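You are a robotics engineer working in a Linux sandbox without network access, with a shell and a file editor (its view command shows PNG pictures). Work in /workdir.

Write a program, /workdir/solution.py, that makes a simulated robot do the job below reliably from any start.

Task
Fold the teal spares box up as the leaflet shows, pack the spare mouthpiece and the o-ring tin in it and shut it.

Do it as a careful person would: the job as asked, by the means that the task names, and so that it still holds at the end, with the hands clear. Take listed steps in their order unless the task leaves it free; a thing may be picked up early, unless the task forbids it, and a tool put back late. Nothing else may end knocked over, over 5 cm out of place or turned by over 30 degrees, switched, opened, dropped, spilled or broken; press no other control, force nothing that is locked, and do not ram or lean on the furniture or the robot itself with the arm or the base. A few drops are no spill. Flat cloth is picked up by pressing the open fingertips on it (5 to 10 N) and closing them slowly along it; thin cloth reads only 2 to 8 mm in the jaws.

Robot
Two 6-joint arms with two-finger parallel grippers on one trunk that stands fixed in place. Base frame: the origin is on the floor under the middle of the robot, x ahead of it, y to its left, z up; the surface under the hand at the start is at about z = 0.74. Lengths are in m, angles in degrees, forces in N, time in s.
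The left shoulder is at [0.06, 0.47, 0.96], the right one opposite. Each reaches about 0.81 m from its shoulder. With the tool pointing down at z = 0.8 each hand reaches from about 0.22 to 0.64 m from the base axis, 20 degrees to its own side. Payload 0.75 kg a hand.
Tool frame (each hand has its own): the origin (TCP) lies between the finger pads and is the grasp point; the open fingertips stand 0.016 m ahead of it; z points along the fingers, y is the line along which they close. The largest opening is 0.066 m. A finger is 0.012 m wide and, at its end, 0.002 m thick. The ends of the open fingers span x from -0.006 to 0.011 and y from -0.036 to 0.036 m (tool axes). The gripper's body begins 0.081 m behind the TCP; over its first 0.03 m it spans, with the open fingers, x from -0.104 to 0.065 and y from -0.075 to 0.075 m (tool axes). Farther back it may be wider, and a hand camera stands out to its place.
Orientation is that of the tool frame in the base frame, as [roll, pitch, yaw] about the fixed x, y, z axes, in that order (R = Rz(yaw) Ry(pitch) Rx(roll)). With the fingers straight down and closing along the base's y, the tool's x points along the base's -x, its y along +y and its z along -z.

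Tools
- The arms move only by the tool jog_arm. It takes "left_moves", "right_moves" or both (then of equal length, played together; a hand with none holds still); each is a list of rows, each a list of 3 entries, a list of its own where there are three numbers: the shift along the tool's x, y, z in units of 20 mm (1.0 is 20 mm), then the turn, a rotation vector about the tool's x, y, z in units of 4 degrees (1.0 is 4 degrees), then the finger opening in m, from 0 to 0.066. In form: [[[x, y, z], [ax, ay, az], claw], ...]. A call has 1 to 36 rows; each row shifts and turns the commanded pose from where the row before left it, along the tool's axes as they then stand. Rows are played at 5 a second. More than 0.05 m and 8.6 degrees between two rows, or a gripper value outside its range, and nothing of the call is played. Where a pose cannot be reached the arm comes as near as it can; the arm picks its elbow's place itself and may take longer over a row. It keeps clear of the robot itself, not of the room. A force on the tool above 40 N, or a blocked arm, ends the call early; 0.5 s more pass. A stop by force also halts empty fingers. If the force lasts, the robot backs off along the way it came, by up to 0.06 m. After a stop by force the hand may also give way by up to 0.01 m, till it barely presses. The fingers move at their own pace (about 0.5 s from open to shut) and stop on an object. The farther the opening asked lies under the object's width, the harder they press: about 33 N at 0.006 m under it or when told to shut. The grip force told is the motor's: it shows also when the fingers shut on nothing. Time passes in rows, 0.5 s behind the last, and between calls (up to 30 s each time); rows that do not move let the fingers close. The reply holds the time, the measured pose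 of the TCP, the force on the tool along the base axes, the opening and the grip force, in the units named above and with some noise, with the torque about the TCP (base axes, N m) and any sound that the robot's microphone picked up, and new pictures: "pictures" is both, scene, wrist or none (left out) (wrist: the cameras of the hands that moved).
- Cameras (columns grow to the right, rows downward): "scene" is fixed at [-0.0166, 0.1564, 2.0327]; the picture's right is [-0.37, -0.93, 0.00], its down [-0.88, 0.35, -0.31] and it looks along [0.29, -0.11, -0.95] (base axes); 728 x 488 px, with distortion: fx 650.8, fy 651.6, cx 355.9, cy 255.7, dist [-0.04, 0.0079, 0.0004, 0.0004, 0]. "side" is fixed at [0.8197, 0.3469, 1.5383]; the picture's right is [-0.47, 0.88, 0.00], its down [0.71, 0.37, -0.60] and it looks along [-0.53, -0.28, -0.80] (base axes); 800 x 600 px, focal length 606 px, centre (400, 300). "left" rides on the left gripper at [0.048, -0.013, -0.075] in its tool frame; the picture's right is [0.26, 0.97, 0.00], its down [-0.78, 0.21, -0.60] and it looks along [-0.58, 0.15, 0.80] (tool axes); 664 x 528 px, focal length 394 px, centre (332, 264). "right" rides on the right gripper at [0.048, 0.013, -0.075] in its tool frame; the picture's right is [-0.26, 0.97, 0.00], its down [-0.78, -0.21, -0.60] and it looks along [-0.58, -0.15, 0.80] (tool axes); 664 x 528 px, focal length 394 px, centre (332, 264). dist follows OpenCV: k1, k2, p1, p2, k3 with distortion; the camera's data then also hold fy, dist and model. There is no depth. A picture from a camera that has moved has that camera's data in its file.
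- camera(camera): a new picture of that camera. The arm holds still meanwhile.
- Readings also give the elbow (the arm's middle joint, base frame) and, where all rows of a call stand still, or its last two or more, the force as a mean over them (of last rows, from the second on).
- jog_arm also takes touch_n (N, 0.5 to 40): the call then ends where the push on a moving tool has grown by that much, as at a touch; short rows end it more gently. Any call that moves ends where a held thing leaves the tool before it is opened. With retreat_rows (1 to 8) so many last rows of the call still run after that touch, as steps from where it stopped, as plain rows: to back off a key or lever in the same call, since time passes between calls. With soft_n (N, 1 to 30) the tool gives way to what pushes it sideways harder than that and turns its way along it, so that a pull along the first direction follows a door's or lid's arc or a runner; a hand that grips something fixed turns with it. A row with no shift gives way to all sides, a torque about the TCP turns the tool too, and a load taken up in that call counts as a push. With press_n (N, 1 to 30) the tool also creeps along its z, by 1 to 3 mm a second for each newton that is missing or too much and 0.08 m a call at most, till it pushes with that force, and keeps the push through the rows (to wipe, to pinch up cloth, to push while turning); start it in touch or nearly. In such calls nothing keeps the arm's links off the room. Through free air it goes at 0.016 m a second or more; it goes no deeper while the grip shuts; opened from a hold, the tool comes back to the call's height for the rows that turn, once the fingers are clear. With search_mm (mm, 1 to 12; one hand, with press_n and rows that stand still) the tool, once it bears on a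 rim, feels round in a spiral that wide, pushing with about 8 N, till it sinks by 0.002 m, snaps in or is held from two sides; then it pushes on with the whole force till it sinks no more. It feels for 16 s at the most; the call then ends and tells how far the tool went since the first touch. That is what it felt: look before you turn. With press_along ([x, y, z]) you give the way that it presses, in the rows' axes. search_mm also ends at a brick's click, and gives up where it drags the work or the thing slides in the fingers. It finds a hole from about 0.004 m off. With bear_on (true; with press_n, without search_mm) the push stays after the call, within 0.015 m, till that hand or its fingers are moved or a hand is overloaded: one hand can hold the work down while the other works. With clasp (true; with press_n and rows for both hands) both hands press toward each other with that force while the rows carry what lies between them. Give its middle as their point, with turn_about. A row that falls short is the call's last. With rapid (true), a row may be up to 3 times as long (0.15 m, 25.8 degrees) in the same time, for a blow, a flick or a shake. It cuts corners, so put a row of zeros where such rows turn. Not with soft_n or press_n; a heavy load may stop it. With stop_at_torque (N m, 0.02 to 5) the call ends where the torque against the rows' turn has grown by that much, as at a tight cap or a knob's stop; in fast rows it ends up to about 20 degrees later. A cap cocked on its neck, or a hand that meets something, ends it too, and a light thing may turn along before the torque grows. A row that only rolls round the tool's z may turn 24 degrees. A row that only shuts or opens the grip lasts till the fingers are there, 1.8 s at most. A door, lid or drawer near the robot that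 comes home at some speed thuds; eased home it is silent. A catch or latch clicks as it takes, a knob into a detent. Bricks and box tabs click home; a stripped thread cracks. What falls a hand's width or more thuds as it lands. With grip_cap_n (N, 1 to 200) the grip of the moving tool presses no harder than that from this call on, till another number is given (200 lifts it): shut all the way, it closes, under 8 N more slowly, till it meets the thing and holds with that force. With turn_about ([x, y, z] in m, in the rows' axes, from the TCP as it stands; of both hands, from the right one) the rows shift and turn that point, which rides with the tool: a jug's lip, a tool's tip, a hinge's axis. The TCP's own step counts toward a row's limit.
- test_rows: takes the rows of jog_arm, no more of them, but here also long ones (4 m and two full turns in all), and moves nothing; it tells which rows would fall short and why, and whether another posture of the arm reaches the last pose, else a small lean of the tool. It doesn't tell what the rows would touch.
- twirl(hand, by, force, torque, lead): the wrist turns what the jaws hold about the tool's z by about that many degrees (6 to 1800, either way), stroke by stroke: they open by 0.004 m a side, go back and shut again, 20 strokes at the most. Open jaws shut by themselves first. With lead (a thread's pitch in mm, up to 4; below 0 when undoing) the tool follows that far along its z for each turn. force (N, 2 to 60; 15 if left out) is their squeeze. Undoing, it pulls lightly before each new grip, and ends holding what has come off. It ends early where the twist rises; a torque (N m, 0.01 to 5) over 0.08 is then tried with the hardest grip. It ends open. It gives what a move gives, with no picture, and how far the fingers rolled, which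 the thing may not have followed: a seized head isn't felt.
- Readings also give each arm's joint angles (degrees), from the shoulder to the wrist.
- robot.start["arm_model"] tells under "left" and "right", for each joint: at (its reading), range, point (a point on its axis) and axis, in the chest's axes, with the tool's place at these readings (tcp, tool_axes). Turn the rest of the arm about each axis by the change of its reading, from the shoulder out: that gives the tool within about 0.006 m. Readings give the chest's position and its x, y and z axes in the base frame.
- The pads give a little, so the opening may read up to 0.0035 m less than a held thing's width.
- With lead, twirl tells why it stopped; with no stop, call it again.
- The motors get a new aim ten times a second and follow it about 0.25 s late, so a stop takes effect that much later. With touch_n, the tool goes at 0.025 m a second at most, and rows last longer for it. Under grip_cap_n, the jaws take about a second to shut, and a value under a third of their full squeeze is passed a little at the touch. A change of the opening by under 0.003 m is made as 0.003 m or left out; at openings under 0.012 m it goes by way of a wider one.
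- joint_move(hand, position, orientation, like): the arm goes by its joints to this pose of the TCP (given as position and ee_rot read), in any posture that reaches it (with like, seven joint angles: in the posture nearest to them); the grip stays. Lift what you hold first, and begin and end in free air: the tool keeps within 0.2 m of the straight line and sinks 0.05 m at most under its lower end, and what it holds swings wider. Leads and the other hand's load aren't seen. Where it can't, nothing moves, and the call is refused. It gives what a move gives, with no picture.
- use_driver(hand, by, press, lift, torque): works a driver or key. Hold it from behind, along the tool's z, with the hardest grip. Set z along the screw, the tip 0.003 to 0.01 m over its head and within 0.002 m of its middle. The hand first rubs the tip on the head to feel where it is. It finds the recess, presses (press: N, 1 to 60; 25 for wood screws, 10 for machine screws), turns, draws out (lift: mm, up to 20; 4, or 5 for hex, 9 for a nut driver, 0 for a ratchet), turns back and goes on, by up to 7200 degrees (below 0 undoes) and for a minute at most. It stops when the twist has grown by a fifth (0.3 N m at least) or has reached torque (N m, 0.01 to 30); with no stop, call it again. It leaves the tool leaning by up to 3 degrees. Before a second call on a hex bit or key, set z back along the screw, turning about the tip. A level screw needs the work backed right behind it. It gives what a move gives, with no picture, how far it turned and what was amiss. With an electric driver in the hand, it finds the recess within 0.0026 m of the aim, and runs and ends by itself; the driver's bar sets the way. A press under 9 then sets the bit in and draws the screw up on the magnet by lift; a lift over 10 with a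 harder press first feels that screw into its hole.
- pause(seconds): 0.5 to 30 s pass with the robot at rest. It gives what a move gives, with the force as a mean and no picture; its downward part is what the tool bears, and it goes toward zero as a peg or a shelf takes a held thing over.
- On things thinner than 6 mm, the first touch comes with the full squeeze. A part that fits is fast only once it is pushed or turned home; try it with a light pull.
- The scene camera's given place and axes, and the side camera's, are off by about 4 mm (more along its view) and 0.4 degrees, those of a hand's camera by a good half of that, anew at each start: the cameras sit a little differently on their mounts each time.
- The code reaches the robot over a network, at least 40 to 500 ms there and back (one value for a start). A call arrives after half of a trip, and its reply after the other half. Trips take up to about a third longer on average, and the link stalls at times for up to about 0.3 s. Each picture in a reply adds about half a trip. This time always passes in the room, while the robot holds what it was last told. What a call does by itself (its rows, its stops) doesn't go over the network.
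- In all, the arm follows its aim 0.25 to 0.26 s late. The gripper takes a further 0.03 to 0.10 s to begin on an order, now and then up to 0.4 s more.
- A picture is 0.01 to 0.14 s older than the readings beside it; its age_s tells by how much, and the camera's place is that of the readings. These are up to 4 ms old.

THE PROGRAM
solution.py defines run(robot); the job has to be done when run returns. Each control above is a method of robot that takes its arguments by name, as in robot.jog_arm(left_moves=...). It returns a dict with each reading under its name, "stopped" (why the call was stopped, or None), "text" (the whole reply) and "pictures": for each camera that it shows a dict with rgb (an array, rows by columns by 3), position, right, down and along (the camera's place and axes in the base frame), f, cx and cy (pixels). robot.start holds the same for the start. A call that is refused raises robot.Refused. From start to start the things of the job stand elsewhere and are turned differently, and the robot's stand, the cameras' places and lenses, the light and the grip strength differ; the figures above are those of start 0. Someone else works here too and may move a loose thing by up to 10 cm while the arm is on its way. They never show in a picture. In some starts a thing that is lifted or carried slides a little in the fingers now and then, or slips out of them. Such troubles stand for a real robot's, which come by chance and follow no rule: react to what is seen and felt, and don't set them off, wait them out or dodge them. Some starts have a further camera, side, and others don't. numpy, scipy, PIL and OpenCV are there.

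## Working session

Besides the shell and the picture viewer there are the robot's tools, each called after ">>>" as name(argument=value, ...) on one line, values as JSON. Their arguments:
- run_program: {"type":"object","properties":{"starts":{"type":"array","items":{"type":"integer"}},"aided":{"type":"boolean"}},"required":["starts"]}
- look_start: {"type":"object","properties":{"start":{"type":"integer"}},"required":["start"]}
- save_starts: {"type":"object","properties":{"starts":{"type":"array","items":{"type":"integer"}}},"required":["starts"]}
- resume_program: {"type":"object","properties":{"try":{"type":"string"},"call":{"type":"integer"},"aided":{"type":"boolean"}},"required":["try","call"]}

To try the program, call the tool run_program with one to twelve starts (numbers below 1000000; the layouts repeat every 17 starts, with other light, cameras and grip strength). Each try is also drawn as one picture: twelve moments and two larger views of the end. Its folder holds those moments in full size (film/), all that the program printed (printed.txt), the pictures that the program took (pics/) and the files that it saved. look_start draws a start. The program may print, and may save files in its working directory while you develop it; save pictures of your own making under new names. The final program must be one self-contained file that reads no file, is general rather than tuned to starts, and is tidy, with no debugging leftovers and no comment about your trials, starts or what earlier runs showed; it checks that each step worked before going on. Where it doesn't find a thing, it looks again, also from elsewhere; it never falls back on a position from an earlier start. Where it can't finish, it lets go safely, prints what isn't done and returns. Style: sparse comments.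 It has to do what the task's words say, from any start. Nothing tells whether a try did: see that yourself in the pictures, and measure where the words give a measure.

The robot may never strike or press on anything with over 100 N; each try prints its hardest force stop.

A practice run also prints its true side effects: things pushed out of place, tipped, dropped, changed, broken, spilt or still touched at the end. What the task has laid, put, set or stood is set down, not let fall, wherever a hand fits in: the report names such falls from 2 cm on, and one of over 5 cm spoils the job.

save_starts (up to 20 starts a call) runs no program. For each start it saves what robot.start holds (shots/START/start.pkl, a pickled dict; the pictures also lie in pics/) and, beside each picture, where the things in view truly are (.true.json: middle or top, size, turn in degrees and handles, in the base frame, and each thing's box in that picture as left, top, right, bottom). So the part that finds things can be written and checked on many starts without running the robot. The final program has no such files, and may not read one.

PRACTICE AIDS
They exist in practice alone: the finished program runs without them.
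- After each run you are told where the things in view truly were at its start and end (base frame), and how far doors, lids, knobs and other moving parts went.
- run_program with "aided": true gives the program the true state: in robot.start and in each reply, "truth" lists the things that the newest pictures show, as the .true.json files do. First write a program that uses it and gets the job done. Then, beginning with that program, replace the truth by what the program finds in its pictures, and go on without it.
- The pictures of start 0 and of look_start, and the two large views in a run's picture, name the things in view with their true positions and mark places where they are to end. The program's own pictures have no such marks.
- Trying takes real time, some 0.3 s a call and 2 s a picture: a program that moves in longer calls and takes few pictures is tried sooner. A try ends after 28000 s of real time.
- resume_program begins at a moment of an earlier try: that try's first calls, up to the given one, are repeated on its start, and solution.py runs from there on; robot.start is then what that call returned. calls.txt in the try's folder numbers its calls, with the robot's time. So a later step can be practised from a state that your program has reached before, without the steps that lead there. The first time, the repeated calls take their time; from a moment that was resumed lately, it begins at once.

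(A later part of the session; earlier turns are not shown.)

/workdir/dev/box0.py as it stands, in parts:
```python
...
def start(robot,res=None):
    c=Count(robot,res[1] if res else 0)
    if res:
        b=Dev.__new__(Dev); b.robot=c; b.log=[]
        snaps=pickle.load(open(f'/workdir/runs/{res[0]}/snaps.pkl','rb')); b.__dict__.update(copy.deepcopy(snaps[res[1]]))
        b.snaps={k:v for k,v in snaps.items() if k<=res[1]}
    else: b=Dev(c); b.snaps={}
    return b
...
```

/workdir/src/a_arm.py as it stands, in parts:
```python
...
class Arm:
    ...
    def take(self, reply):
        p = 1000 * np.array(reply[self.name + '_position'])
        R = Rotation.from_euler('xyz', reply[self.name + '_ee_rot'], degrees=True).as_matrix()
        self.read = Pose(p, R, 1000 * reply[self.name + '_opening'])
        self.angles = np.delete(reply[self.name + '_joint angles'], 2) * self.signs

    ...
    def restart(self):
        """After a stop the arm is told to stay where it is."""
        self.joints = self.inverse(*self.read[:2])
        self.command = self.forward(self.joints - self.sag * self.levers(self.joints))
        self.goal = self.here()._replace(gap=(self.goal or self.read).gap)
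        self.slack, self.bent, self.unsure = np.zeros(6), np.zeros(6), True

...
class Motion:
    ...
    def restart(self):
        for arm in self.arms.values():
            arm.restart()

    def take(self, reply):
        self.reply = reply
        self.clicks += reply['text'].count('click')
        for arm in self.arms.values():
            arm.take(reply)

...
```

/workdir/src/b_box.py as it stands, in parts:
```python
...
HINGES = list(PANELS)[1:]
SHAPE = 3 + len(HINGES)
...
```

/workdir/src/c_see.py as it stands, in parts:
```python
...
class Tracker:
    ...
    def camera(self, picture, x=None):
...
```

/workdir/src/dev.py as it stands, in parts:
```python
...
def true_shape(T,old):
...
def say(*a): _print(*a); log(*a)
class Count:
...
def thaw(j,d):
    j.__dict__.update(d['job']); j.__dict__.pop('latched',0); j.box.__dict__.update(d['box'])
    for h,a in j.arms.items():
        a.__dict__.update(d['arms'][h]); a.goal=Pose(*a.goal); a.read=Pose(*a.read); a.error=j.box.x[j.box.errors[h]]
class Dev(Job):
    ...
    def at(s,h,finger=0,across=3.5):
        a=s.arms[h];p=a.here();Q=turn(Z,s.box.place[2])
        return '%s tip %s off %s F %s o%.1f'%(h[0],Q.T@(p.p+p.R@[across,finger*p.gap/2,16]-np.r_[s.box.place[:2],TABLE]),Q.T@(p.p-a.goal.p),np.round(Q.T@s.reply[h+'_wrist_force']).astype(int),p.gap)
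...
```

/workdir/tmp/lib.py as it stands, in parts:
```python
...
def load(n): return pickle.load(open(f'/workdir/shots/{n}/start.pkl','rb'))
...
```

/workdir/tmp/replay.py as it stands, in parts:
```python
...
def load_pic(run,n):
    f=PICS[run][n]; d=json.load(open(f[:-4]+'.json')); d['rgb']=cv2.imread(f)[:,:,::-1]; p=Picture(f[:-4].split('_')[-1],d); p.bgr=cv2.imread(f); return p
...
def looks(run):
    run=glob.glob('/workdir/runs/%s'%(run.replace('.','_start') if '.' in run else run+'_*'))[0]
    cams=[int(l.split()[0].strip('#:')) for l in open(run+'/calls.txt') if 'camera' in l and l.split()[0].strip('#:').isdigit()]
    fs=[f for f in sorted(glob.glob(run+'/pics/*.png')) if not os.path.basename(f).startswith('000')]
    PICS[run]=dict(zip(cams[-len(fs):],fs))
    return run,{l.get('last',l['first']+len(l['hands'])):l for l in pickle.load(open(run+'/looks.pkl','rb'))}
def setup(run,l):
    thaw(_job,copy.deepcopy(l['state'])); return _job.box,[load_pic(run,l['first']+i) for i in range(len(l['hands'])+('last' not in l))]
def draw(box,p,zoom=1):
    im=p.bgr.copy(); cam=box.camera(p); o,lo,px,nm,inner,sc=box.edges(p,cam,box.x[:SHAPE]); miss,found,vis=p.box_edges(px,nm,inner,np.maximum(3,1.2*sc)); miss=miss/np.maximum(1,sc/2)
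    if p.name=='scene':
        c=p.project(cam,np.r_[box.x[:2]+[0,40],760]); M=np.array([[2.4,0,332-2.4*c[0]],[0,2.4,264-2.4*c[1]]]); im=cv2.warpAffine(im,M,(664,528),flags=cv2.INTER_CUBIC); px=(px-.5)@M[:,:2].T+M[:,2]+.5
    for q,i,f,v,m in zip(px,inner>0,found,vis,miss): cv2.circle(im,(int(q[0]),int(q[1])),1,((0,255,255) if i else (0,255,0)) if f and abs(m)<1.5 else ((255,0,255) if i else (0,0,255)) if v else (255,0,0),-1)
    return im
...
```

```bash
cd /workdir && cat src/dev.py; cat build.sh; ls runs/073_start42 runs/073_start54; grep -n "FORCE\|STOP\|FAILED" runs/073_start*/log.txt | cut -c1-220 | head -80
```

```text
# ======== development only
import pickle, copy, os, sys, time
np.set_printoptions(precision=1, suppress=True, linewidth=200)
TN={'front':'front wall','top':'wall top','inner':'inner wall','back':'back wall','lid':'lid','flap':'lid flap'}
for _s,_n in(('+','right'),('-','left')):
    TN.update({'side'+_s:_n+' side','front ear'+_s:_n+' front ear','back ear'+_s:_n+' back ear','wing'+_s:_n+' lid wing'})
SH={'front':'FW','top':'WT','inner':'IW','back':'BW','lid':'LID','flap':'FL','side+':'S+','side-':'S-','front ear+':'F+','front ear-':'F-','back ear+':'B+','back ear-':'B-','wing+':'W+','wing-':'W-'}
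PIV={'front':(0,-59.6),'back':(0,59.6),'side-':(-81,0),'side+':(81,0),'lid':(0,113.7),'flap':(0,225.5),'top':(0,-113.7),'inner':(0,-118.3),'wing-':(-77.5,170.1),'wing+':(77.5,170.1)}
def things(r):
    t=r.get('truth') or []
    if isinstance(t,dict): t=t['things']
    return {x['name'].replace('teal spares box','').strip():x for x in t}
def true_shape(T,old):
    s=np.array(old,float)
    for i,h in enumerate(HINGES):
        if TN[h] in T: s[3+i]=T[TN[h]]['now']
    if '' in T: s[2]=T['']['yaw'] if abs(T['']['yaw']-s[2])>2 else s[2]
    N=list(PANELS); free=[0,1,2]+[3+HINGES.index(h) for h in('back','lid','front','top') if TN[h] not in T]; s0=s.copy()
    def res(z):
        q=s0.copy(); q[free]=z; R,t=placements(q); o=[(z-s0[free])*.02]
        for h,p in PIV.items():
            if TN[h] in T: k=N.index(h); o.append((R[k]@np.r_[p,0]+t[k]-1000*np.array(T[TN[h]]['pivot']))*[1,1,.5])
        if '' in T: o+=[q[:2]-1000*np.array(T['']['centre'][:2]),[(q[2]-T['']['yaw'])*.8]]
        return np.concatenate(o)
    s[free]=least_squares(res,s[free]).x
    return s
LOG=open('log.txt','w')
def log(*a): print(*a,file=LOG,flush=True)
_print=print
def say(*a): _print(*a); log(*a)
class Count:
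    def __init__(s,robot,n=0): s._r=robot; s.n=n; s.start=robot.start; s.Refused=robot.Refused; s.T={}; s.pics=0; s.last=robot.start
    def __getattr__(s,k):
        if k.startswith('_'): raise AttributeError(k)
        f=getattr(s._r,k)
        def g(**kw):
            s.n+=1
            if k=='joint_move': log('   #%d JOINT_MOVE'%s.n,kw['hand'],(np.array(s.last[kw['hand']+'_joint angles'])-kw['like']))
            try: r=s.last=f(**kw)
            except s.Refused as e: log('   #%d REFUSED'%s.n,str(e)[:200]); s.n-=1; raise
            if k=='camera': s.T.update(things(r)); s.pics+=1
            else:
                for l in r['text'].split('\n'):
                    if not l.startswith(('time_s','left_','right_','chest','left joints','right joints','stop','head')): log('   #%d TEXT'%s.n,l[:200])
                F=[np.linalg.norm(r[h+'_wrist_force']) for h in HANDS]
                if max(F)>27: log('   #%d FORCE'%s.n,sys._getframe(3).f_code.co_name,np.array(r['left_wrist_force']),np.array(r['right_wrist_force']))
                if r.get('stopped'): log('   #%d STOP'%s.n,r['stopped'][:90])
            return r
        return g
_fit=Tracker.fit
def fit(s,pictures):
    r=_fit(s,pictures); s.counts=getattr(s,'counts',[])+['%d/%d'%(r.agree.sum(),r.disagree.sum())]; return r
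Tracker.fit=fit
def freeze(j):
    return copy.deepcopy(dict(arms={h:{k:tuple(v) if isinstance(v,Pose) else v for k,v in a.__dict__.items()} for h,a in j.arms.items()},box={k:v for k,v in j.box.__dict__.items() if k!='arms'},
        job={k:v for k,v in j.__dict__.items() if k not in('arms','box','robot','reply','snaps','looks','steps')}))
def thaw(j,d):
    j.__dict__.update(d['job']); j.__dict__.pop('latched',0); j.box.__dict__.update(d['box'])
    for h,a in j.arms.items():
        a.__dict__.update(d['arms'][h]); a.goal=Pose(*a.goal); a.read=Pose(*a.read); a.error=j.box.x[j.box.errors[h]]
class Dev(Job):
    def look(s,*hands,outcomes=(),**kw):
        s.robot.T={}; s.box.counts=[]; pre=dict(state=freeze(s),hands=hands,outcomes=outcomes,first=s.robot.n+1); ok='FAIL '
        try: super().look(*hands,outcomes=outcomes,**kw); ok=''
        finally:
            x,sd=s.box.x[:SHAPE],np.sqrt(np.diag(s.box.cov))[:SHAPE]; old=s.__dict__.get('shown',np.zeros(SHAPE))
            t=true_shape(s.robot.T,x) if s.robot.T else x.copy(); e=x-t
            txt='[%.0f %.0f %.1f]'%tuple(t[:3])+(' e(%.1f %.1f %.1f)'%tuple(e[:3]) if s.robot.T else '')
            for i,h in enumerate(HINGES,3):
                if abs(t[i]-old[i])>=1.5 or abs(e[i])>=2 or sd[i]>2.5: txt+=' %s%.0f'%(SH[h],t[i])+('(%+.0f)'%e[i] if abs(e[i])>=1 else '')+('~%.0f'%sd[i] if sd[i]>2.5 else ''); old[i]=t[i]
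            s.shown=old; fr=sys._getframe(1)
            while fr.f_code.co_name in('check','approach','get_ready','look_round'): fr=fr.f_back
            log('#%d %s%s %s'%(s.robot.n,ok,'>' if fr.f_code.co_name=='until' else fr.f_code.co_name,''.join(h[0] for h in hands)),txt,'n%d'%len(s.box.counts),max(s.box.counts or ['0/0'],key=lambda c:eval(c.replace('/','-'))))
            pre['true']=t; pre['last']=s.robot.n; s.looks.append(pre); pickle.dump(s.looks,open('looks.pkl','wb'))
    def spot(s,item,camera,near=None):
        s.robot.T={}; r=super().spot(item,camera,near); t=s.robot.T.get({'tin':'o-ring tin','mouthpiece':'spare mouthpiece'}[item])
        log('#%d spot'%s.robot.n,item,camera,r,'' if t is None or r is None else 'e%s'%(r-np.r_[1000*np.array(t['centre'][:2]),t['yaw']+90 if item!='tin' else 0]),'' if r is not None or t is None else 'MISSED %s'%t['centre'])
        return r
    def until(s,what,done,act,outcomes=(),tries=3):
        n=[0]
        def act2():
            n[0]+=1
            try: return act()
            except Failed as e: log('#%d FAILED'%s.robot.n,what,e); raise
        try: super().until(what,done,act2,outcomes,tries)
        finally:
            if n[0]>1: s.retries.append('%s x%d'%(what,n[0]))
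        if n[0]: s.mark(what)
    def mark(s,what):
        s.snaps[s.robot.n]=freeze(s); pickle.dump(s.snaps,open('snaps.pkl','wb')); log('MARK',what,s.robot.n)
    def at(s,h,finger=0,across=3.5):
        a=s.arms[h];p=a.here();Q=turn(Z,s.box.place[2])
        return '%s tip %s off %s F %s o%.1f'%(h[0],Q.T@(p.p+p.R@[across,finger*p.gap/2,16]-np.r_[s.box.place[:2],TABLE]),Q.T@(p.p-a.goal.p),np.round(Q.T@s.reply[h+'_wrist_force']).astype(int),p.gap)
_run=run
def run(robot):
    global Job
    c=Count(robot,RES[1] if RES else 0); t0=time.time()
    if RES: c.start=pickle.load(open('/workdir/shots/0/start.pkl','rb'))
    j=Dev(c); j.snaps={}; j.looks=[]; j.retries=[]; j.stage=0
    if RES:
        sn=pickle.load(open('/workdir/runs/%s/snaps.pkl'%RES[0],'rb')); thaw(j,sn[RES[1]]); j.snaps={k:v for k,v in sn.items() if k<=RES[1]}
    steps=j.steps()
    def wrap(i,f):
        def g(): f(); j.stage=i+1; j.mark('STEP %d'%i)
        return g
    j.steps=lambda:[(w,wrap(i,f)) for i,(w,f) in enumerate(steps) if j.stage<=i<=UPTO]
    Job=lambda robot:j
    _run(c); say('retries:',j.retries,'calls',c.n,'pics',c.pics,'real %.0fs cpu %.0fs'%(time.time()-t0,time.process_time()),time.strftime('%H:%M:%S',time.gmtime(t0)))
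# build.sh final | dev [run call [upto]]
cd /workdir; cat src/a_arm.py src/b_box.py src/c_see.py src/d_bench.py src/e_job.py > solution.py
if [ "$1" = dev ]; then cat src/dev.py >> solution.py
  if [ -n "$2" ] && [ "$2" != - ]; then echo "RES=('$(basename runs/$(echo $2 | sed 's/\./_start/'))',$3)" >> solution.py; else echo "RES=None" >> solution.py; fi
  echo "UPTO=${4:-99}" >> solution.py; [ -f src/extra.py ] && cat src/extra.py >> solution.py
fi; python3 -m py_compile solution.py
runs/073_start42:
calls.txt
film
film.png
log.txt
looks.pkl
pics
printed.txt
snaps.pkl
solution.py

runs/073_start54:
calls.txt
film
film.png
log.txt
looks.pkl
pics
printed.txt
snaps.pkl
solution.py
runs/073_start31/log.txt:74:   #296 FORCE move [ 3.3 -3.2 22.1] [ 1.7  1.9 28.6]
runs/073_start31/log.txt:75:   #297 FORCE move [ 2.4 -3.2 21.6] [ 1.7  2.  30.7]
runs/073_start31/log.txt:76:   #298 FORCE move [ 1.9 -4.2 21.2] [ 2.   2.7 33.2]
runs/073_start31/log.txt:80:   #314 FORCE move [ 2.2 -1.4 -0.7] [ 2.1  2.3 34.7]
runs/073_start31/log.txt:107:#427 FAILED pack the mouthpiece the mouthpiece was missed
runs/073_start33/log.txt:64:   #247 STOP stopped in row 1 (right hand): the force on the tool passed its limit at 40 N (the reading
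runs/073_start33/log.txt:65:#247 FAILED fold an ear stopped in row 1 (right hand): the force on the tool passed its limit at 40 N (the readings are from after the stop); the commanded pose is now the measured one
runs/073_start33/log.txt:88:   #355 FORCE move [ 2.  -1.3 20.5] [ 1.9  4.  29.7]
runs/073_start42/log.txt:44:#131 FAILED lift a side wall the box was not recognised
runs/073_start42/log.txt:47:#149 FAILED lift a side wall the box was not recognised
runs/073_start42/log.txt:50:#167 FAILED lift a side wall the box was not recognised
runs/073_start42/log.txt:53:#185 FAILED lift a side wall the box was not recognised
runs/073_start42/log.txt:56:#203 FAILED lift a side wall the box was not recognised
runs/073_start42/log.txt:59:#221 FAILED lift a side wall the box was not recognised
runs/073_start42/log.txt:62:#239 FAILED lift a side wall the box was not recognised
runs/073_start42/log.txt:65:#257 FAILED lift a side wall the box was not recognised
runs/073_start54/log.txt:56:   #199 FORCE move [-1.9  1.5 27.1] [-1.7 -3.2  0.5]
runs/073_start54/log.txt:57:   #200 FORCE act2 [-1.6  2.7 28.1] [-0.3 -3.7  0.7]
runs/073_start54/log.txt:58:   #202 FORCE act2 [-1.3  1.5 27.2] [ 1.3  2.6 -1. ]
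runs/073_start54/log.txt:62:   #214 FORCE move [1.2 0.  1.5] [-0.2 -3.5 30. ]
runs/073_start54/log.txt:63:   #215 FORCE act2 [-0.1 -0.5  5. ] [-1.4 -2.5 29.3]
runs/073_start54/log.txt:64:   #216 FORCE move [-4.4  4.4  0.4] [-1.9 -3.  31.3]
runs/073_start54/log.txt:65:   #217 FORCE act2 [-4.3  4.1  1.1] [-1.8 -3.5 30.1]
runs/073_start54/log.txt:66:   #218 FORCE move [ 1.4 -2.6  0.6] [-1.1 -4.  30.2]
runs/073_start54/log.txt:67:   #219 FORCE act2 [ 2.  -2.4 -1.1] [-1.1 -3.7 31.3]
runs/073_start54/log.txt:77:#251 FAILED set the mouthpiece aside the mouthpiece was missed
runs/073_start54/log.txt:91:   #322 FORCE move [-2.6  5.4 27.7] [ 4.7  0.6 -5.3]
runs/073_start54/log.txt:92:   #323 STOP stopped in row 12 (right hand): the force on the tool passed its limit at 42 N (the readin
runs/073_start54/log.txt:93:#323 FAILED latch the front wall stopped in row 12 (right hand): the force on the tool passed its limit at 42 N (the readings are from after the stop); the commanded pose is now the measured o
runs/073_start58/log.txt:43:   #137 FORCE move [ 2.5  5.  27.2] [-1.9 -1.5  2.1]
runs/073_start58/log.txt:74:   #297 FORCE move [ 2.  -2.  22.1] [ 1.3  1.5 30.5]
runs/073_start58/log.txt:76:   #298 FORCE move [ 1.4 -3.1 21.9] [ 1.4  2.5 34.1]
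runs/073_start58/log.txt:77:   #299 FORCE move [-0.5  3.2 27.1] [-2.1  0.1 -3. ]
runs/073_start59/log.txt:74:   #297 FORCE move [ 0.8 -0.8 22.8] [ 2.8  1.7 28.5]
```

```bash
cd /workdir && cut -c1-260 runs/073_start42/log.txt | sed -n 25,52p; echo; cut -c1-300 runs/073_start54/log.txt | sed -n 40,110p; echo; cut -c1-260 runs/073_start33/log.txt | sed -n 52,72p; cat tmp/replay.py
```

```text
#70 > lrs [380 -13 21.1] e(-0.8 0.0 -0.1) n1 510/15
MARK slide the blank into reach 70
#74 survey l [380 -13 21.2] e(-0.7 0.4 -0.1) n1 119/1
#76 survey l [380 -13 21.2] e(0.0 -0.1 -0.2) n1 65/2
#78 survey l [380 -13 21.1] e(-0.4 -0.0 -0.2) n1 95/8
#80 survey l [380 -13 21.1] e(-0.8 0.5 -0.2) n1 95/0
#82 survey l [380 -13 21.2] e(-0.3 0.6 -0.2) n1 119/1
#86 survey r [380 -13 21.1] e(-0.5 0.5 -0.3) n1 163/2
#88 survey r [380 -13 21.1] e(-0.5 0.9 -0.3) n1 62/8
#90 survey r [380 -13 21.1] e(-0.0 0.8 -0.3) n1 126/21
#92 survey r [380 -13 21.1] e(0.5 0.3 -0.3) n1 127/3
#94 survey r [380 -13 21.1] e(-0.0 0.3 -0.3) n1 159/2
#100 lift_edge l [380 -13 21.1] e(-0.9 0.3 -0.1) n1 73/11
#110 > ls [380 -12 21.1] e(-0.5 -0.2 -0.1) S+9 n2 266/15
MARK lift a side wall 110
#114 fold l [380 -12 21.1] e(-0.5 -0.3 -0.1) n1 76/12
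#125 > lrs [381 -11 21.2] e(-0.4 0.3 -0.1) S+88 F+-8 B+-8 n8 424/38
MARK fold a side wall 125
#131 FAIL lift_edge r [381 -11 21.2] e(-0.4 0.3 -0.2) n6 200/116
#131 FAILED lift a side wall the box was not recognised
#143 > lrs [381 -11 21.2] e(-0.1 0.4 -0.1) n6 423/38
#149 FAIL lift_edge r [381 -11 21.2] e(-0.1 0.4 -0.2) n6 199/116
#149 FAILED lift a side wall the box was not recognised
#161 > lrs [381 -11 21.2] e(-0.0 0.5 -0.2) n6 422/36
#167 FAIL lift_edge r [381 -11 21.2] e(-0.0 0.5 -0.2) B-0~3 n6 198/119
#167 FAILED lift a side wall the box was not recognised
#179 > lrs [381 -11 21.2] e(0.1 0.4 -0.2) B-0~3 n6 421/38
#185 FAIL lift_edge r [381 -11 21.2] e(0.1 0.4 -0.2) B-0~3 n6 191/121

#121 lift_edge r [377 -14 25.2] e(0.7 2.3 0.0) n3 105/21
#131 > rs [376 -14 25.0] e(1.1 2.3 0.1) S-9 n2 228/21
MARK lift a side wall 131
#135 fold r [376 -14 25.0] e(1.1 2.4 0.1) n3 99/21
#146 > lrs [375 -14 24.4] e(1.1 2.4 0.1) S-90 F--13 B--13(-1) n8 441/59
MARK fold a side wall 146
MARK STEP 2 146
#150 stage s [375 -14 24.4] e(-0.1 1.8 -0.2) n1 98/3
#159 > lrs [342 -8 10.3] e(1.4 2.1 -0.1) n5 455/53
#163 stage s [342 -8 10.4] e(0.4 1.9 -0.3) n1 102/4
#172 > lrs [345 -15 3.6] e(1.1 2.1 -0.1) n9 513/43
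MARK slide the blank into reach 172
#176 fold r [345 -15 3.6] e(1.2 2.1 -0.2) S+87 n1 133/17
#189 > lrs [347 -17 3.4] e(0.5 2.2 -0.0) S+89 F+87 n7 522/51
MARK fold an ear 189
#194 fold r [347 -17 3.4] e(0.7 2.2 -0.2) n3 48/22
   #199 FORCE move [-1.9  1.5 27.1] [-1.7 -3.2  0.5]
   #200 FORCE act2 [-1.6  2.7 28.1] [-0.3 -3.7  0.7]
   #202 FORCE act2 [-1.3  1.5 27.2] [ 1.3  2.6 -1. ]
#207 > lrs [348 -18 3.3] e(0.5 2.0 -0.1) F-87 n3 522/46
MARK fold an ear 207
#211 fold l [348 -18 3.4] e(-0.0 1.7 -0.2) n1 97/2
   #214 FORCE move [1.2 0.  1.5] [-0.2 -3.5 30. ]
   #215 FORCE act2 [-0.1 -0.5  5. ] [-1.4 -2.5 29.3]
   #216 FORCE move [-4.4  4.4  0.4] [-1.9 -3.  31.3]
   #217 FORCE act2 [-4.3  4.1  1.1] [-1.8 -3.5 30.1]
   #218 FORCE move [ 1.4 -2.6  0.6] [-1.1 -4.  30.2]
   #219 FORCE act2 [ 2.  -2.4 -1.1] [-1.1 -3.7 31.3]
#224 > lrs [349 -17 3.4] e(-0.0 2.0 -0.2) B+88(+2) n7 505/46
MARK fold an ear 224
#229 fold l [349 -17 3.4] e(-0.3 1.8 -0.1) n1 81/7
#242 > lrs [350 -17 3.6] e(-0.5 2.1 -0.1) B-88(+1) n3 534/53
MARK fold an ear 242
MARK STEP 3 242
#243 spot mouthpiece scene [377.2 296.5  90. ] e[0.2 1.5 4. ] 
#246 spot mouthpiece left [378.  298.6  86. ] e[1.  3.6 0. ] 
#248 spot mouthpiece left [378.3 298.8  86. ] e[1.3 3.8 0. ] 
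#251 FAILED set the mouthpiece aside the mouthpiece was missed
#263 > lrs [350 -17 3.6] e(-0.7 2.3 -0.1) n5 539/50
#266 spot mouthpiece left None  MISSED [0.394, 0.349, 0.749]
#269 spot mouthpiece scene [394.1 353.   90. ] e[ 0.1  4.  -1. ] 
#272 spot mouthpiece left [394.5 352.5  90. ] e[ 0.5  3.5 -1. ] 
#274 spot mouthpiece left [394.7 352.8  90. ] e[ 0.7  3.8 -1. ] 
#287 spot mouthpiece left [390.2 329.1  94. ] e[1.2 4.1 2. ] 
#289 > ls [350 -17 3.6] e(-1.0 2.8 -0.2) IW2 n1 387/5
MARK set the mouthpiece aside 289
#290 spot tin scene [ 324. -279.    0.] e[0. 2. 0.] 
#294 lift_edge r [350 -17 3.6] e(-0.3 2.4 -0.2) n3 36/14
#310 > rs [350 -18 3.8] e(-1.1 2.2 -0.2) WT3(+8)~6 IW19(-8)~5 n2 232/5
MARK lift the front wall 310
#314 roll s [350 -18 3.8] e(-1.4 2.3 -0.2) WT3(+8)~6 IW19(-8)~5 F+87(-2) W-2 n1 204/1
   #322 FORCE move [-2.6  5.4 27.7] [ 4.7  0.6 -5.3]
   #323 STOP stopped in row 12 (right hand): the force on the tool passed its limit at 42 N (the readin
#323 FAILED latch the front wall stopped in row 12 (right hand): the force on the tool passed its limit at 42 N (the readings are from after the stop); the commanded pose is now the measured one
   #333 JOINT_MOVE left [ 0.1  0.2  0.   0.4  0.4 -0.5 -0.5]
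   #334 JOINT_MOVE right [ 0.2 -0.   0.   0.3  0.4 -0.3 -0.2]
#337 FAIL > lrs [282 -99 41.5] e(66.6 83.5 -38.0) FW63(-62) WT5(+6)~6 IW19(-8)~5 BW3(-2) S+77(+12) F+87(-2) S-87(+3) F-89(-2) B-86(+4) n64 136/250
#342 FAIL > lrs [293 -98 42.8] e(55.0 82.2 -39.2) FW49(-48) WT4(+6)~6 IW19(-8)~6 BW0 S+89 F+85 B+90 S-88(+2) F-89(-2) B-90 n44 76/39
#347 FAIL > lrs [292 -98 44.4] e(56.5 82.2 -40.8) FW49(-48) WT4(+6)~6 IW19(-8)~6 BW-3(+3) LID29(-29) S+77(+12) F+87(-2) B+88(+2) S-88(+2) F-89(-2) B-86(+4) n84 129/225
retries: ['slide the blank into reach x2', 'set the mouthpiece aside x2'] calls 352 pics 97 real 1743s cpu 144s 11:26:48

#186 > lrs [348 -11 4.4] e(3.3 -1.9 -0.1) n5 600/28
MARK slide the blank into reach 186
#190 fold r [348 -11 4.4] e(3.5 -2.0 -0.2) n1 139/11
#203 > lrs [348 -11 4.3] e(3.5 -2.2 -0.0) S+91 F+88 n7 544/39
MARK fold an ear 203
#208 fold r [348 -11 4.3] e(3.1 -1.7 -0.2) n3 42/14
#221 > lrs [348 -11 4.2] e(3.0 -2.4 -0.1) F-87 n3 576/48
MARK fold an ear 221
#225 fold l [348 -11 4.2] e(3.0 -2.6 -0.3) S+89(+1) n1 116/3
#238 > lrs [348 -10 4.4] e(2.9 -2.5 -0.1) S+92 B+87(+2) n3 573/65
MARK fold an ear 238
#243 fold l [348 -10 4.4] e(2.4 -3.1 -0.0) n1 78/2
   #247 STOP stopped in row 1 (right hand): the force on the tool passed its limit at 40 N (the reading
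#247 FAILED fold an ear stopped in row 1 (right hand): the force on the tool passed its limit at 40 N (the readings are from after the stop); the commanded pose is now the measured one
   #258 JOINT_MOVE left [-0.1  0.3  0.  -0.1 -0.3  0.   0.2]
   #259 JOINT_MOVE right [-0.   0.1  0.  -0.1  0.   0.2 -0. ]
#262 > lrs [346 -10 4.9] e(3.2 -2.6 -0.1) B--10 n3 566/63
#267 fold l [346 -10 4.9] e(2.7 -3.1 0.0) n1 74/3
#280 > lrs [346 -10 5.1] e(2.7 -2.7 -0.0) IW0(-2) S-90 B-88(+2) n3 593/50
MARK fold an ear 280
MARK STEP 3 280
# replay.py run call [draw]: refits a look offline; draws the edges for the true shape (or each outcome)
import sys,os,pickle,glob,json,numpy as np
os.chdir('/workdir/tmp')
for n in('a_arm','b_box','c_see','d_bench','e_job','dev'): exec(compile(open('/workdir/src/%s.py'%n).read(),n,'exec'))
class R_:
    def __init__(s,st): s.start=st
_job=Job(R_(pickle.load(open('/workdir/shots/0/start.pkl','rb'))))
def load_pic(run,n):
    f=PICS[run][n]; d=json.load(open(f[:-4]+'.json')); d['rgb']=cv2.imread(f)[:,:,::-1]; p=Picture(f[:-4].split('_')[-1],d); p.bgr=cv2.imread(f); return p
PICS={}
def looks(run):
    run=glob.glob('/workdir/runs/%s'%(run.replace('.','_start') if '.' in run else run+'_*'))[0]
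    cams=[int(l.split()[0].strip('#:')) for l in open(run+'/calls.txt') if 'camera' in l and l.split()[0].strip('#:').isdigit()]
    fs=[f for f in sorted(glob.glob(run+'/pics/*.png')) if not os.path.basename(f).startswith('000')]
    PICS[run]=dict(zip(cams[-len(fs):],fs))
    return run,{l.get('last',l['first']+len(l['hands'])):l for l in pickle.load(open(run+'/looks.pkl','rb'))}
def setup(run,l):
    thaw(_job,copy.deepcopy(l['state'])); return _job.box,[load_pic(run,l['first']+i) for i in range(len(l['hands'])+('last' not in l))]
def draw(box,p,zoom=1):
    im=p.bgr.copy(); cam=box.camera(p); o,lo,px,nm,inner,sc=box.edges(p,cam,box.x[:SHAPE]); miss,found,vis=p.box_edges(px,nm,inner,np.maximum(3,1.2*sc)); miss=miss/np.maximum(1,sc/2)
    if p.name=='scene':
        c=p.project(cam,np.r_[box.x[:2]+[0,40],760]); M=np.array([[2.4,0,332-2.4*c[0]],[0,2.4,264-2.4*c[1]]]); im=cv2.warpAffine(im,M,(664,528),flags=cv2.INTER_CUBIC); px=(px-.5)@M[:,:2].T+M[:,2]+.5
    for q,i,f,v,m in zip(px,inner>0,found,vis,miss): cv2.circle(im,(int(q[0]),int(q[1])),1,((0,255,255) if i else (0,255,0)) if f and abs(m)<1.5 else ((255,0,255) if i else (0,0,255)) if v else (255,0,0),-1)
    return im
if __name__=='__main__':
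    run,L=looks(sys.argv[1]); rows=[]
    for k in sys.argv[2:]:
        l=L[int(k)]; box,pics=setup(run,l); box.counts=[]; box.update(pics,l['outcomes']); print(k,box.counts,box.x[:SHAPE]-l['true'])
        box.x[3:SHAPE]=l['true'][3:]; rows+=[draw(box,p) for p in pics]
    rows+=[rows[0]*0]*(len(rows)%2); cv2.imwrite('/workdir/tmp/a.png',np.vstack([np.hstack(rows[i:i+2]) for i in range(0,len(rows),2)]))
```

```bash
cd /workdir; cat tmp/rep3.py; python3 tmp/replay.py 073.42 131
```

```text
import sys
sys.argv,args=sys.argv[:1],sys.argv[1:]
exec(open('/workdir/tmp/replay.py').read().split("if __name__")[0])
for a in args:
    r,ks=a.split(':'); run,L=looks(r)
    for k in ks.split(','):
        l=L[int(k)]; box,pics=setup(run,l); box.counts=[]; box.update(pics,l['outcomes']); e=box.x[:SHAPE]-l['true']
        hs=set(h for o in l['outcomes'] for h in o); print(r,k,box.counts,e[:3],{h:'%.0f/%.0f'%(box[h],l['true'][3+HINGES.index(h)]) for h in hs},flush=True)
131 ['85/48', '85/48', '85/48'] [-0.4  0.3 -0.2  0.2 -0.3  0.4 -0.2  0.2  0.   0.8 -0.6 -0.6 -0.6  0.7  0.5  0.2  0. ]
```

View /workdir/tmp/a.png

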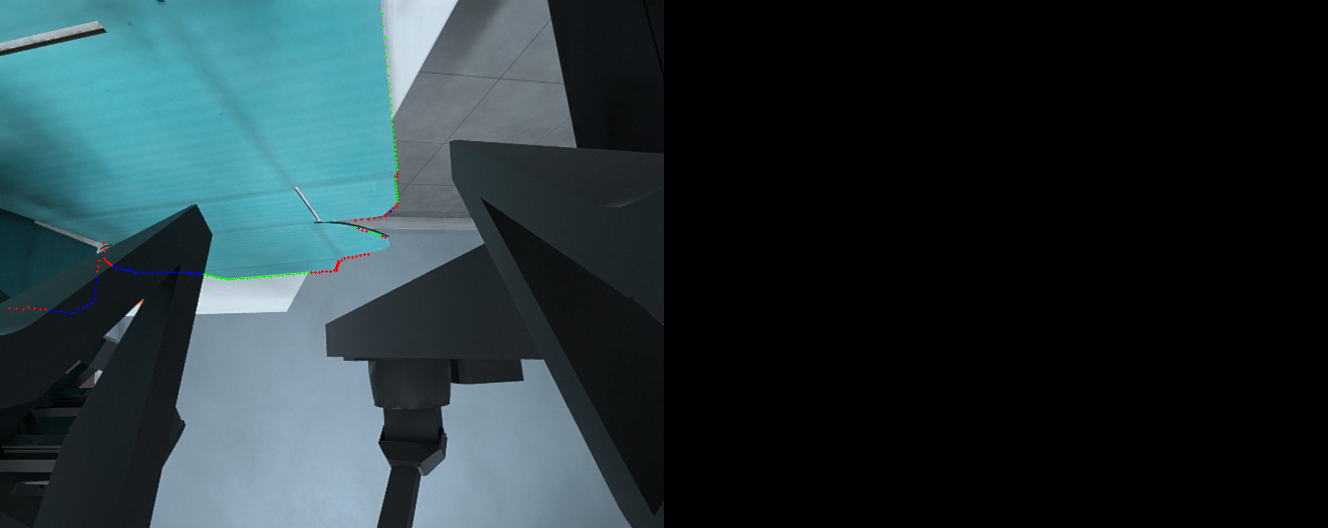

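```bash
cd /workdir && cat > tmp/t1.py <<'EOF'
import sys
sys.argv=sys.argv[:1]
exec(open('/workdir/tmp/replay.py').read().split("if __name__")[0])
run,L=looks('073.42'); l=L[131]; box,pics=setup(run,l); pics=[load_pic(run,n) for n in range(l['first'],132)]
p=pics[0]
for q in [(340,290),(360,280),(390,255),(410,215),(420,180),(260,295),(300,200),(20,310),(350,240),(400,60)]:
    print(q,p.bgr[q[1],q[0],::-1],'%.2f'%p.teal[q[1],q[0]],p.dark)
box.x[3:SHAPE]=l['true'][3:]; rows=[draw(box,p) for p in pics]
rows+=[rows[0]*0]*(len(rows)%2); cv2.imwrite('/workdir/tmp/a.png',np.vstack([np.hstack(rows[i:i+2]) for i in range(0,len(rows),2)]))
EOF
python3 tmp/t1.py
```

```text
(340, 290) [122 142 157] 0.16 46.600002
(360, 280) [124 146 159] 0.17 46.600002
(390, 255) [118 140 153] 0.17 46.600002
(410, 215) [84 92 98] 0.10 46.600002
(420, 180) [ 98 107 113] 0.09 46.600002
(260, 295) [190 207 217] 0.09 46.600002
(300, 200) [ 92 183 196] 0.47 46.600002
(20, 310) [32 54 59] 0.32 46.600002
(350, 240) [ 84 174 189] 0.48 46.600002
(400, 60) [199 216 226] 0.09 46.600002
```

View /workdir/tmp/a.png

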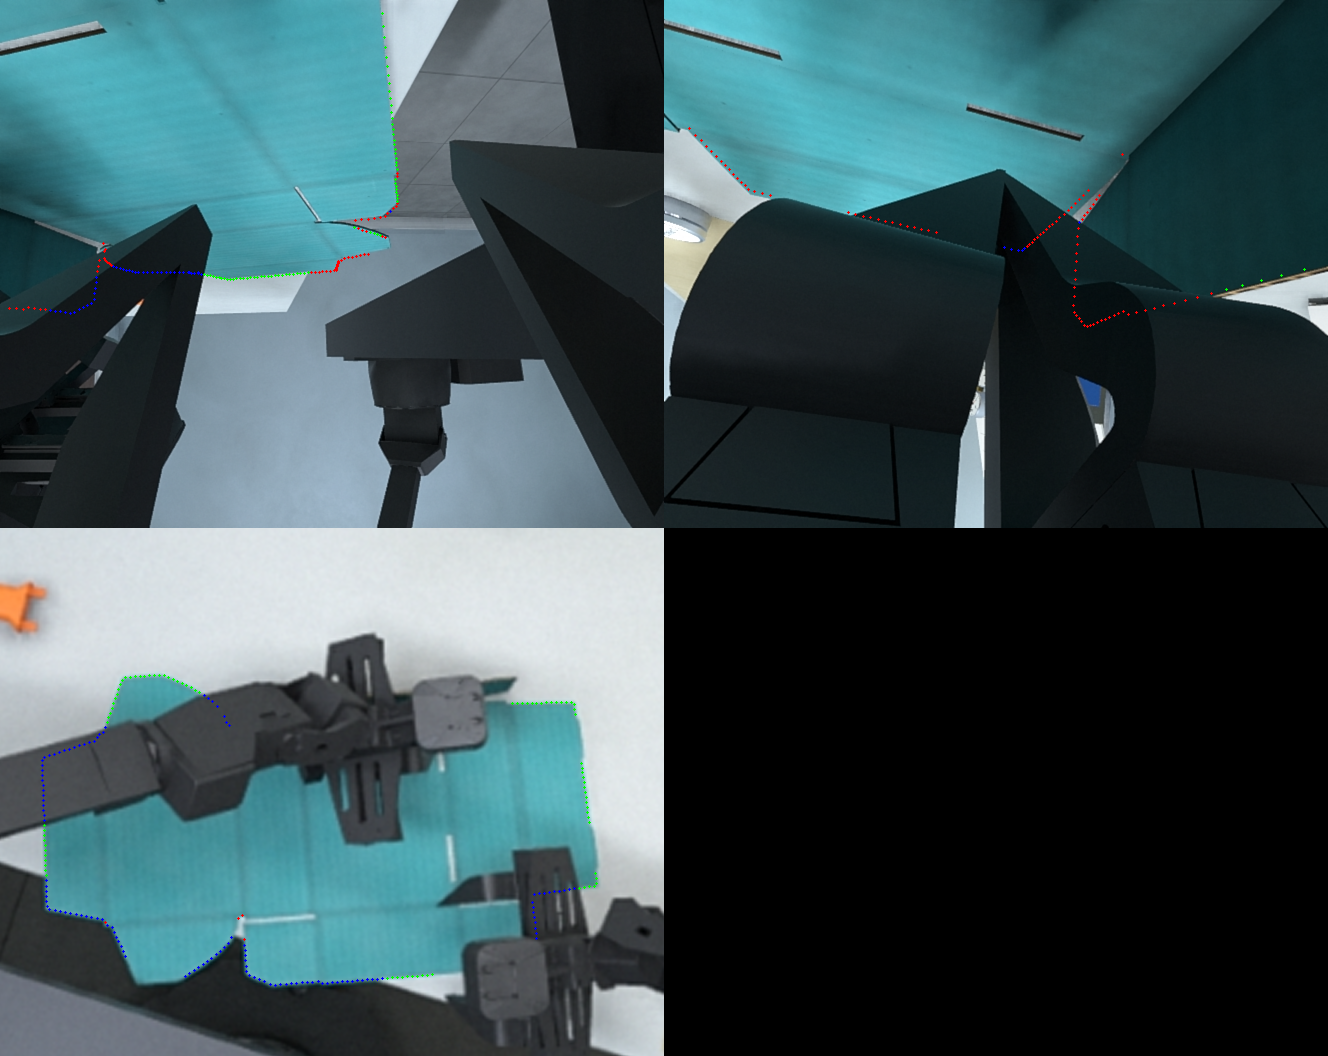

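```bash
cd /workdir && cat > tmp/t2.py <<'EOF'
import glob,cv2,numpy as np,os
np.set_printoptions(precision=2,suppress=True,linewidth=200)
def white(c):
    c=c.reshape(-1,3).astype(float)[::7]; l=c.max(1)
    sat=(l-c.min(1))/(l+1)
    m=(l>np.percentile(l,60))&(sat<0.3)&(l<250)
    w=np.median(c[m],0) if m.sum()>200 else np.full(3,np.nan)
    return w,m.mean()
for run in sorted(glob.glob('runs/07[03]_start*')):
    out=[]
    for cam in('scene','left','right'):
        fs=sorted(glob.glob(run+'/pics/*_%s.png'%cam))
        ts=[]
        for f in fs[:1]+fs[1::6]:
            w,fr=white(cv2.imread(f)[:,:,::-1]); ts.append((w[1]+w[2]-2*w[0])/(w[1]+w[2]+40))
        w,fr=white(cv2.imread(fs[0])[:,:,::-1])
        out.append('%s %s t0 %.2f rest %.2f..%.2f'%(cam[0],w.astype(int),ts[0],np.nanmin(ts),np.nanmax(ts)))
    print(run[5:],os.path.basename(fs[0]),' | '.join(out))
EOF
python3 tmp/t2.py
```

```text
070_start17 000_right.png s [160 170 177] t0 0.07 rest 0.06..0.08 | l [162 165 164] t0 0.01 rest 0.00..0.04 | r [210 210 211] t0 0.00 rest -0.02..0.02
070_start18 000_right.png s [186 190 186] t0 0.01 rest 0.01..0.01 | l [190 192 187] t0 -0.00 rest -0.03..0.03 | r [203 205 195] t0 -0.01 rest -0.02..0.10
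070_start20 000_right.png s [169 168 161] t0 -0.02 rest -0.05..-0.02 | l [163 162 157] t0 -0.02 rest -0.05..0.00 | r [155 154 148] t0 -0.02 rest -0.04..0.05
070_start22 000_right.png s [173 179 177] t0 0.03 rest 0.02..0.03 | l [171 174 176] t0 0.02 rest -0.01..0.06 | r [152 158 161] t0 0.04 rest 0.02..0.07
070_start24 000_right.png s [180 180 181] t0 0.00 rest -0.00..0.01 | l [192 195 196] t0 0.02 rest -0.03..0.04 | r [184 187 186] t0 0.01 rest -0.09..0.10
070_start25 000_right.png s [185 185 180] t0 -0.01 rest -0.03..-0.01 | l [187 190 189] t0 0.01 rest -0.01..0.04 | r [172 173 170] t0 -0.00 rest -0.04..0.08
070_start26 000_right.png s [172 173 173] t0 0.01 rest -0.01..0.01 | l [200 199 199] t0 -0.00 rest -0.02..0.03 | r [215 210 208] t0 -0.03 rest -0.05..0.06
070_start27 000_right.png s [200 194 191] t0 -0.04 rest -0.05..-0.03 | l [194 195 199] t0 0.01 rest -0.02..0.06 | r [177 178 176] t0 0.00 rest -0.03..0.10
070_start28 000_right.png s [154 162 163] t0 0.05 rest 0.01..0.05 | l [162 170 176] t0 0.06 rest 0.04..0.07 | r [157 163 171] t0 0.05 rest 0.05..0.13
070_start29 000_right.png s [181 185 190] t0 0.03 rest 0.01..0.03 | l [170 174 176] t0 0.03 rest -0.03..0.06 | r [216 220 222] t0 0.02 rest -0.01..0.13
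070_start30 000_right.png s [167 177 197] t0 0.10 rest 0.07..0.10 | l [145 150 158] t0 0.05 rest 0.05..0.07 | r [177 181 192] t0 0.05 rest 0.05..0.11
070_start32 000_right.png s [167 177 189] t0 0.08 rest 0.06..0.08 | l [170 166 168] t0 -0.02 rest -0.04..0.02 | r [171 175 180] t0 0.03 rest 0.03..0.12
073_start31 000_right.png s [175 180 187] t0 0.04 rest 0.02..0.04 | l [169 178 185] t0 0.06 rest 0.05..0.08 | r [172 178 177] t0 0.03 rest 0.03..0.11
073_start33 000_right.png s [173 178 182] t0 0.04 rest 0.03..0.04 | l [203 207 209] t0 0.02 rest -0.01..0.06 | r [182 169 162] t0 -0.09 rest -0.09..0.04
073_start34 000_right.png s [191 183 176] t0 -0.06 rest -0.07..-0.05 | l [186 188 191] t0 0.02 rest -0.00..0.05 | r [179 175 176] t0 -0.02 rest -0.03..0.08
073_start36 000_right.png s [150 150 148] t0 -0.01 rest -0.02..0.01 | l [173 180 183] t0 0.04 rest 0.00..0.06 | r [187 186 182] t0 -0.01 rest -0.17..-0.01
073_start38 000_right.png s [185 179 177] t0 -0.04 rest -0.04..-0.00 | l [154 162 165] t0 0.05 rest 0.01..0.08 | r [197 200 203] t0 0.02 rest -0.10..0.07
073_start40 000_right.png s [204 209 205] t0 0.01 rest -0.03..0.01 | l [186 187 184] t0 -0.00 rest -0.03..0.05 | r [224 213 206] t0 -0.06 rest -0.15..0.08
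073_start42 000_right.png s [201 203 206] t0 0.02 rest -0.00..0.02 | l [157 169 177] t0 0.08 rest 0.06..0.11 | r [208 221 227] t0 0.07 rest -0.01..0.09
073_start47 000_right.png s [185 184 180] t0 -0.01 rest -0.04..-0.01 | l [175 182 181] t0 0.03 rest 0.01..0.05 | r [171 170 166] t0 -0.02 rest -0.02..0.07
073_start49 000_right.png s [177 182 180] t0 0.02 rest 0.01..0.03 | l [155 164 165] t0 0.05 rest 0.02..0.07 | r [193 196 194] t0 0.01 rest -0.02..0.10
073_start54 000_right.png s [188 198 197] t0 0.04 rest 0.04..0.05 | l [161 177 180] t0 0.09 rest 0.04..0.10 | r [182 193 193] t0 0.05 rest 0.01..0.08
073_start58 000_right.png s [192 193 194] t0 0.01 rest -0.02..0.01 | l [181 181 186] t0 0.01 rest -0.02..0.03 | r [178 176 182] t0 0.01 rest -0.07..0.09
073_start59 000_right.png s [181 186 195] t0 0.05 rest 0.03..0.05 | l [159 167 174] t0 0.06 rest 0.04..0.08 | r [195 204 211] t0 0.05 rest 0.02..0.14
```

View /workdir/runs/073_start54/film.png

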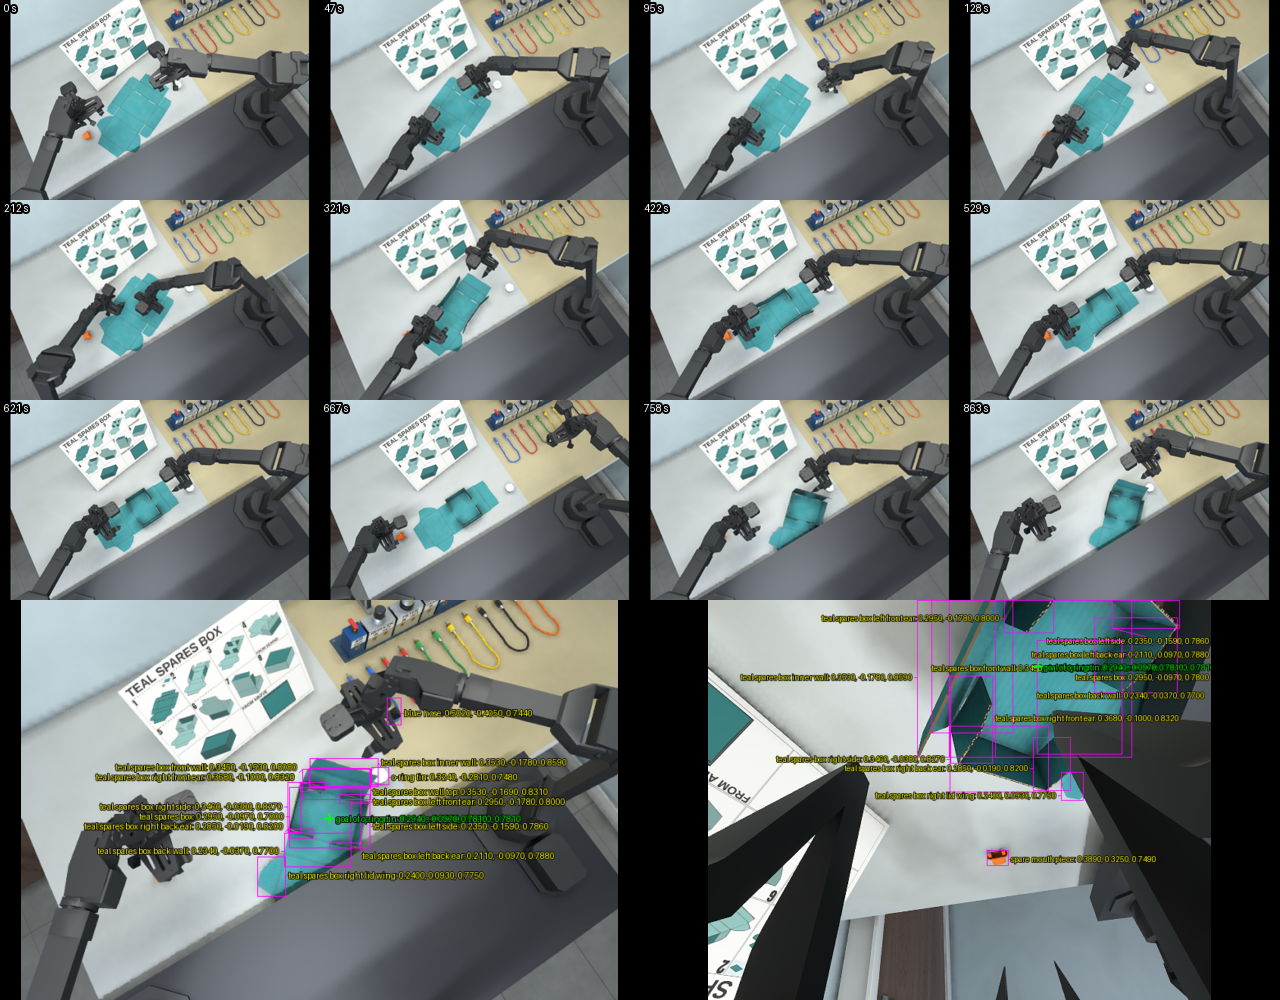

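```bash
cd /workdir && sed -n 312,338p runs/073_start54/calls.txt | cut -c1-260; cat runs/073_start54/printed.txt | cut -c1-400; ls runs/073_start54/film; sed -n 240,250p runs/073_start33/calls.txt | cut -c1-260; grep -n "FORCE" runs/0[67]*/log.txt | wc -l
```

```text
312 715.9 s jog_arm
313 717.3 s jog_arm
314 717.7 s camera
315 719.8 s jog_arm
316 721.5 s jog_arm
317 722.9 s jog_arm
318 727.4 s jog_arm
319 728.8 s jog_arm
320 730.1 s jog_arm
321 733.0 s jog_arm
322 734.7 s jog_arm
323 738.0 s jog_arm
324 739.1 s jog_arm
325 740.9 s jog_arm
326 742.4 s jog_arm
327 743.8 s jog_arm
328 745.6 s jog_arm
329 747.3 s jog_arm
330 749.6 s jog_arm
331 750.9 s jog_arm
332 758.1 s jog_arm
333 759.3 s joint_move
334 760.4 s joint_move
335 760.8 s camera
336 761.5 s camera
337 762.1 s camera
338 794.0 s jog_arm
set the mouthpiece aside: the mouthpiece was missed
latch the front wall: stopped in row 12 (right hand): the force on the tool passed its limit at 42 N (the readings are from after the stop); the commanded pose is now the measured one
Looking again: the box was not recognised.
Looking again: the box was not recognised.
Looking again: the box was not recognised.
Stopped: the box was not found. Not done: latch the front wall; fold the back wall, wings and flap; pack the mouthpiece; pack the tin; shut the lid.
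retries: ['slide the blank into reach x2', 'set the mouthpiece aside x2'] calls 352 pics 97 real 1743s cpu 144s 11:26:48
00_0s.png
01_47s.png
02_95s.png
03_128s.png
04_212s.png
05_321s.png
06_422s.png
07_529s.png
08_621s.png
09_667s.png
10_758s.png
11_863s.png
240 509.0 s jog_arm
241 514.3 s jog_arm
242 515.8 s jog_arm
243 516.0 s camera
244 517.5 s jog_arm
245 519.0 s jog_arm
246 520.4 s jog_arm
247 521.4 s jog_arm
248 522.3 s jog_arm
249 523.9 s jog_arm
250 525.2 s jog_arm
20
```

```bash
cd /workdir && cat > src/extra.py <<'EOF'
def run(robot):
    c=Count(robot,323); c.start=pickle.load(open('/workdir/shots/0/start.pkl','rb'))
    j=Dev(c); j.snaps={}; j.looks=[]; j.retries=[]; j.stage=0
    sn=pickle.load(open('/workdir/runs/073_start54/snaps.pkl','rb')); thaw(j,sn[310])
    j.take(robot.start); j.restart()
    say(robot.start['text'][:900])
    say(j.at('left'),j.at('right',-1),j.at('right',1),sep='\n')
    for cam in('scene','left','right','side'):
        try: c.camera(camera=cam)
        except Exception as e: say(e)
    t=true_shape(c.T,j.box.x[:SHAPE]); say(t,HINGES)
EOF
sh build.sh dev
```

```text
(no output)
```

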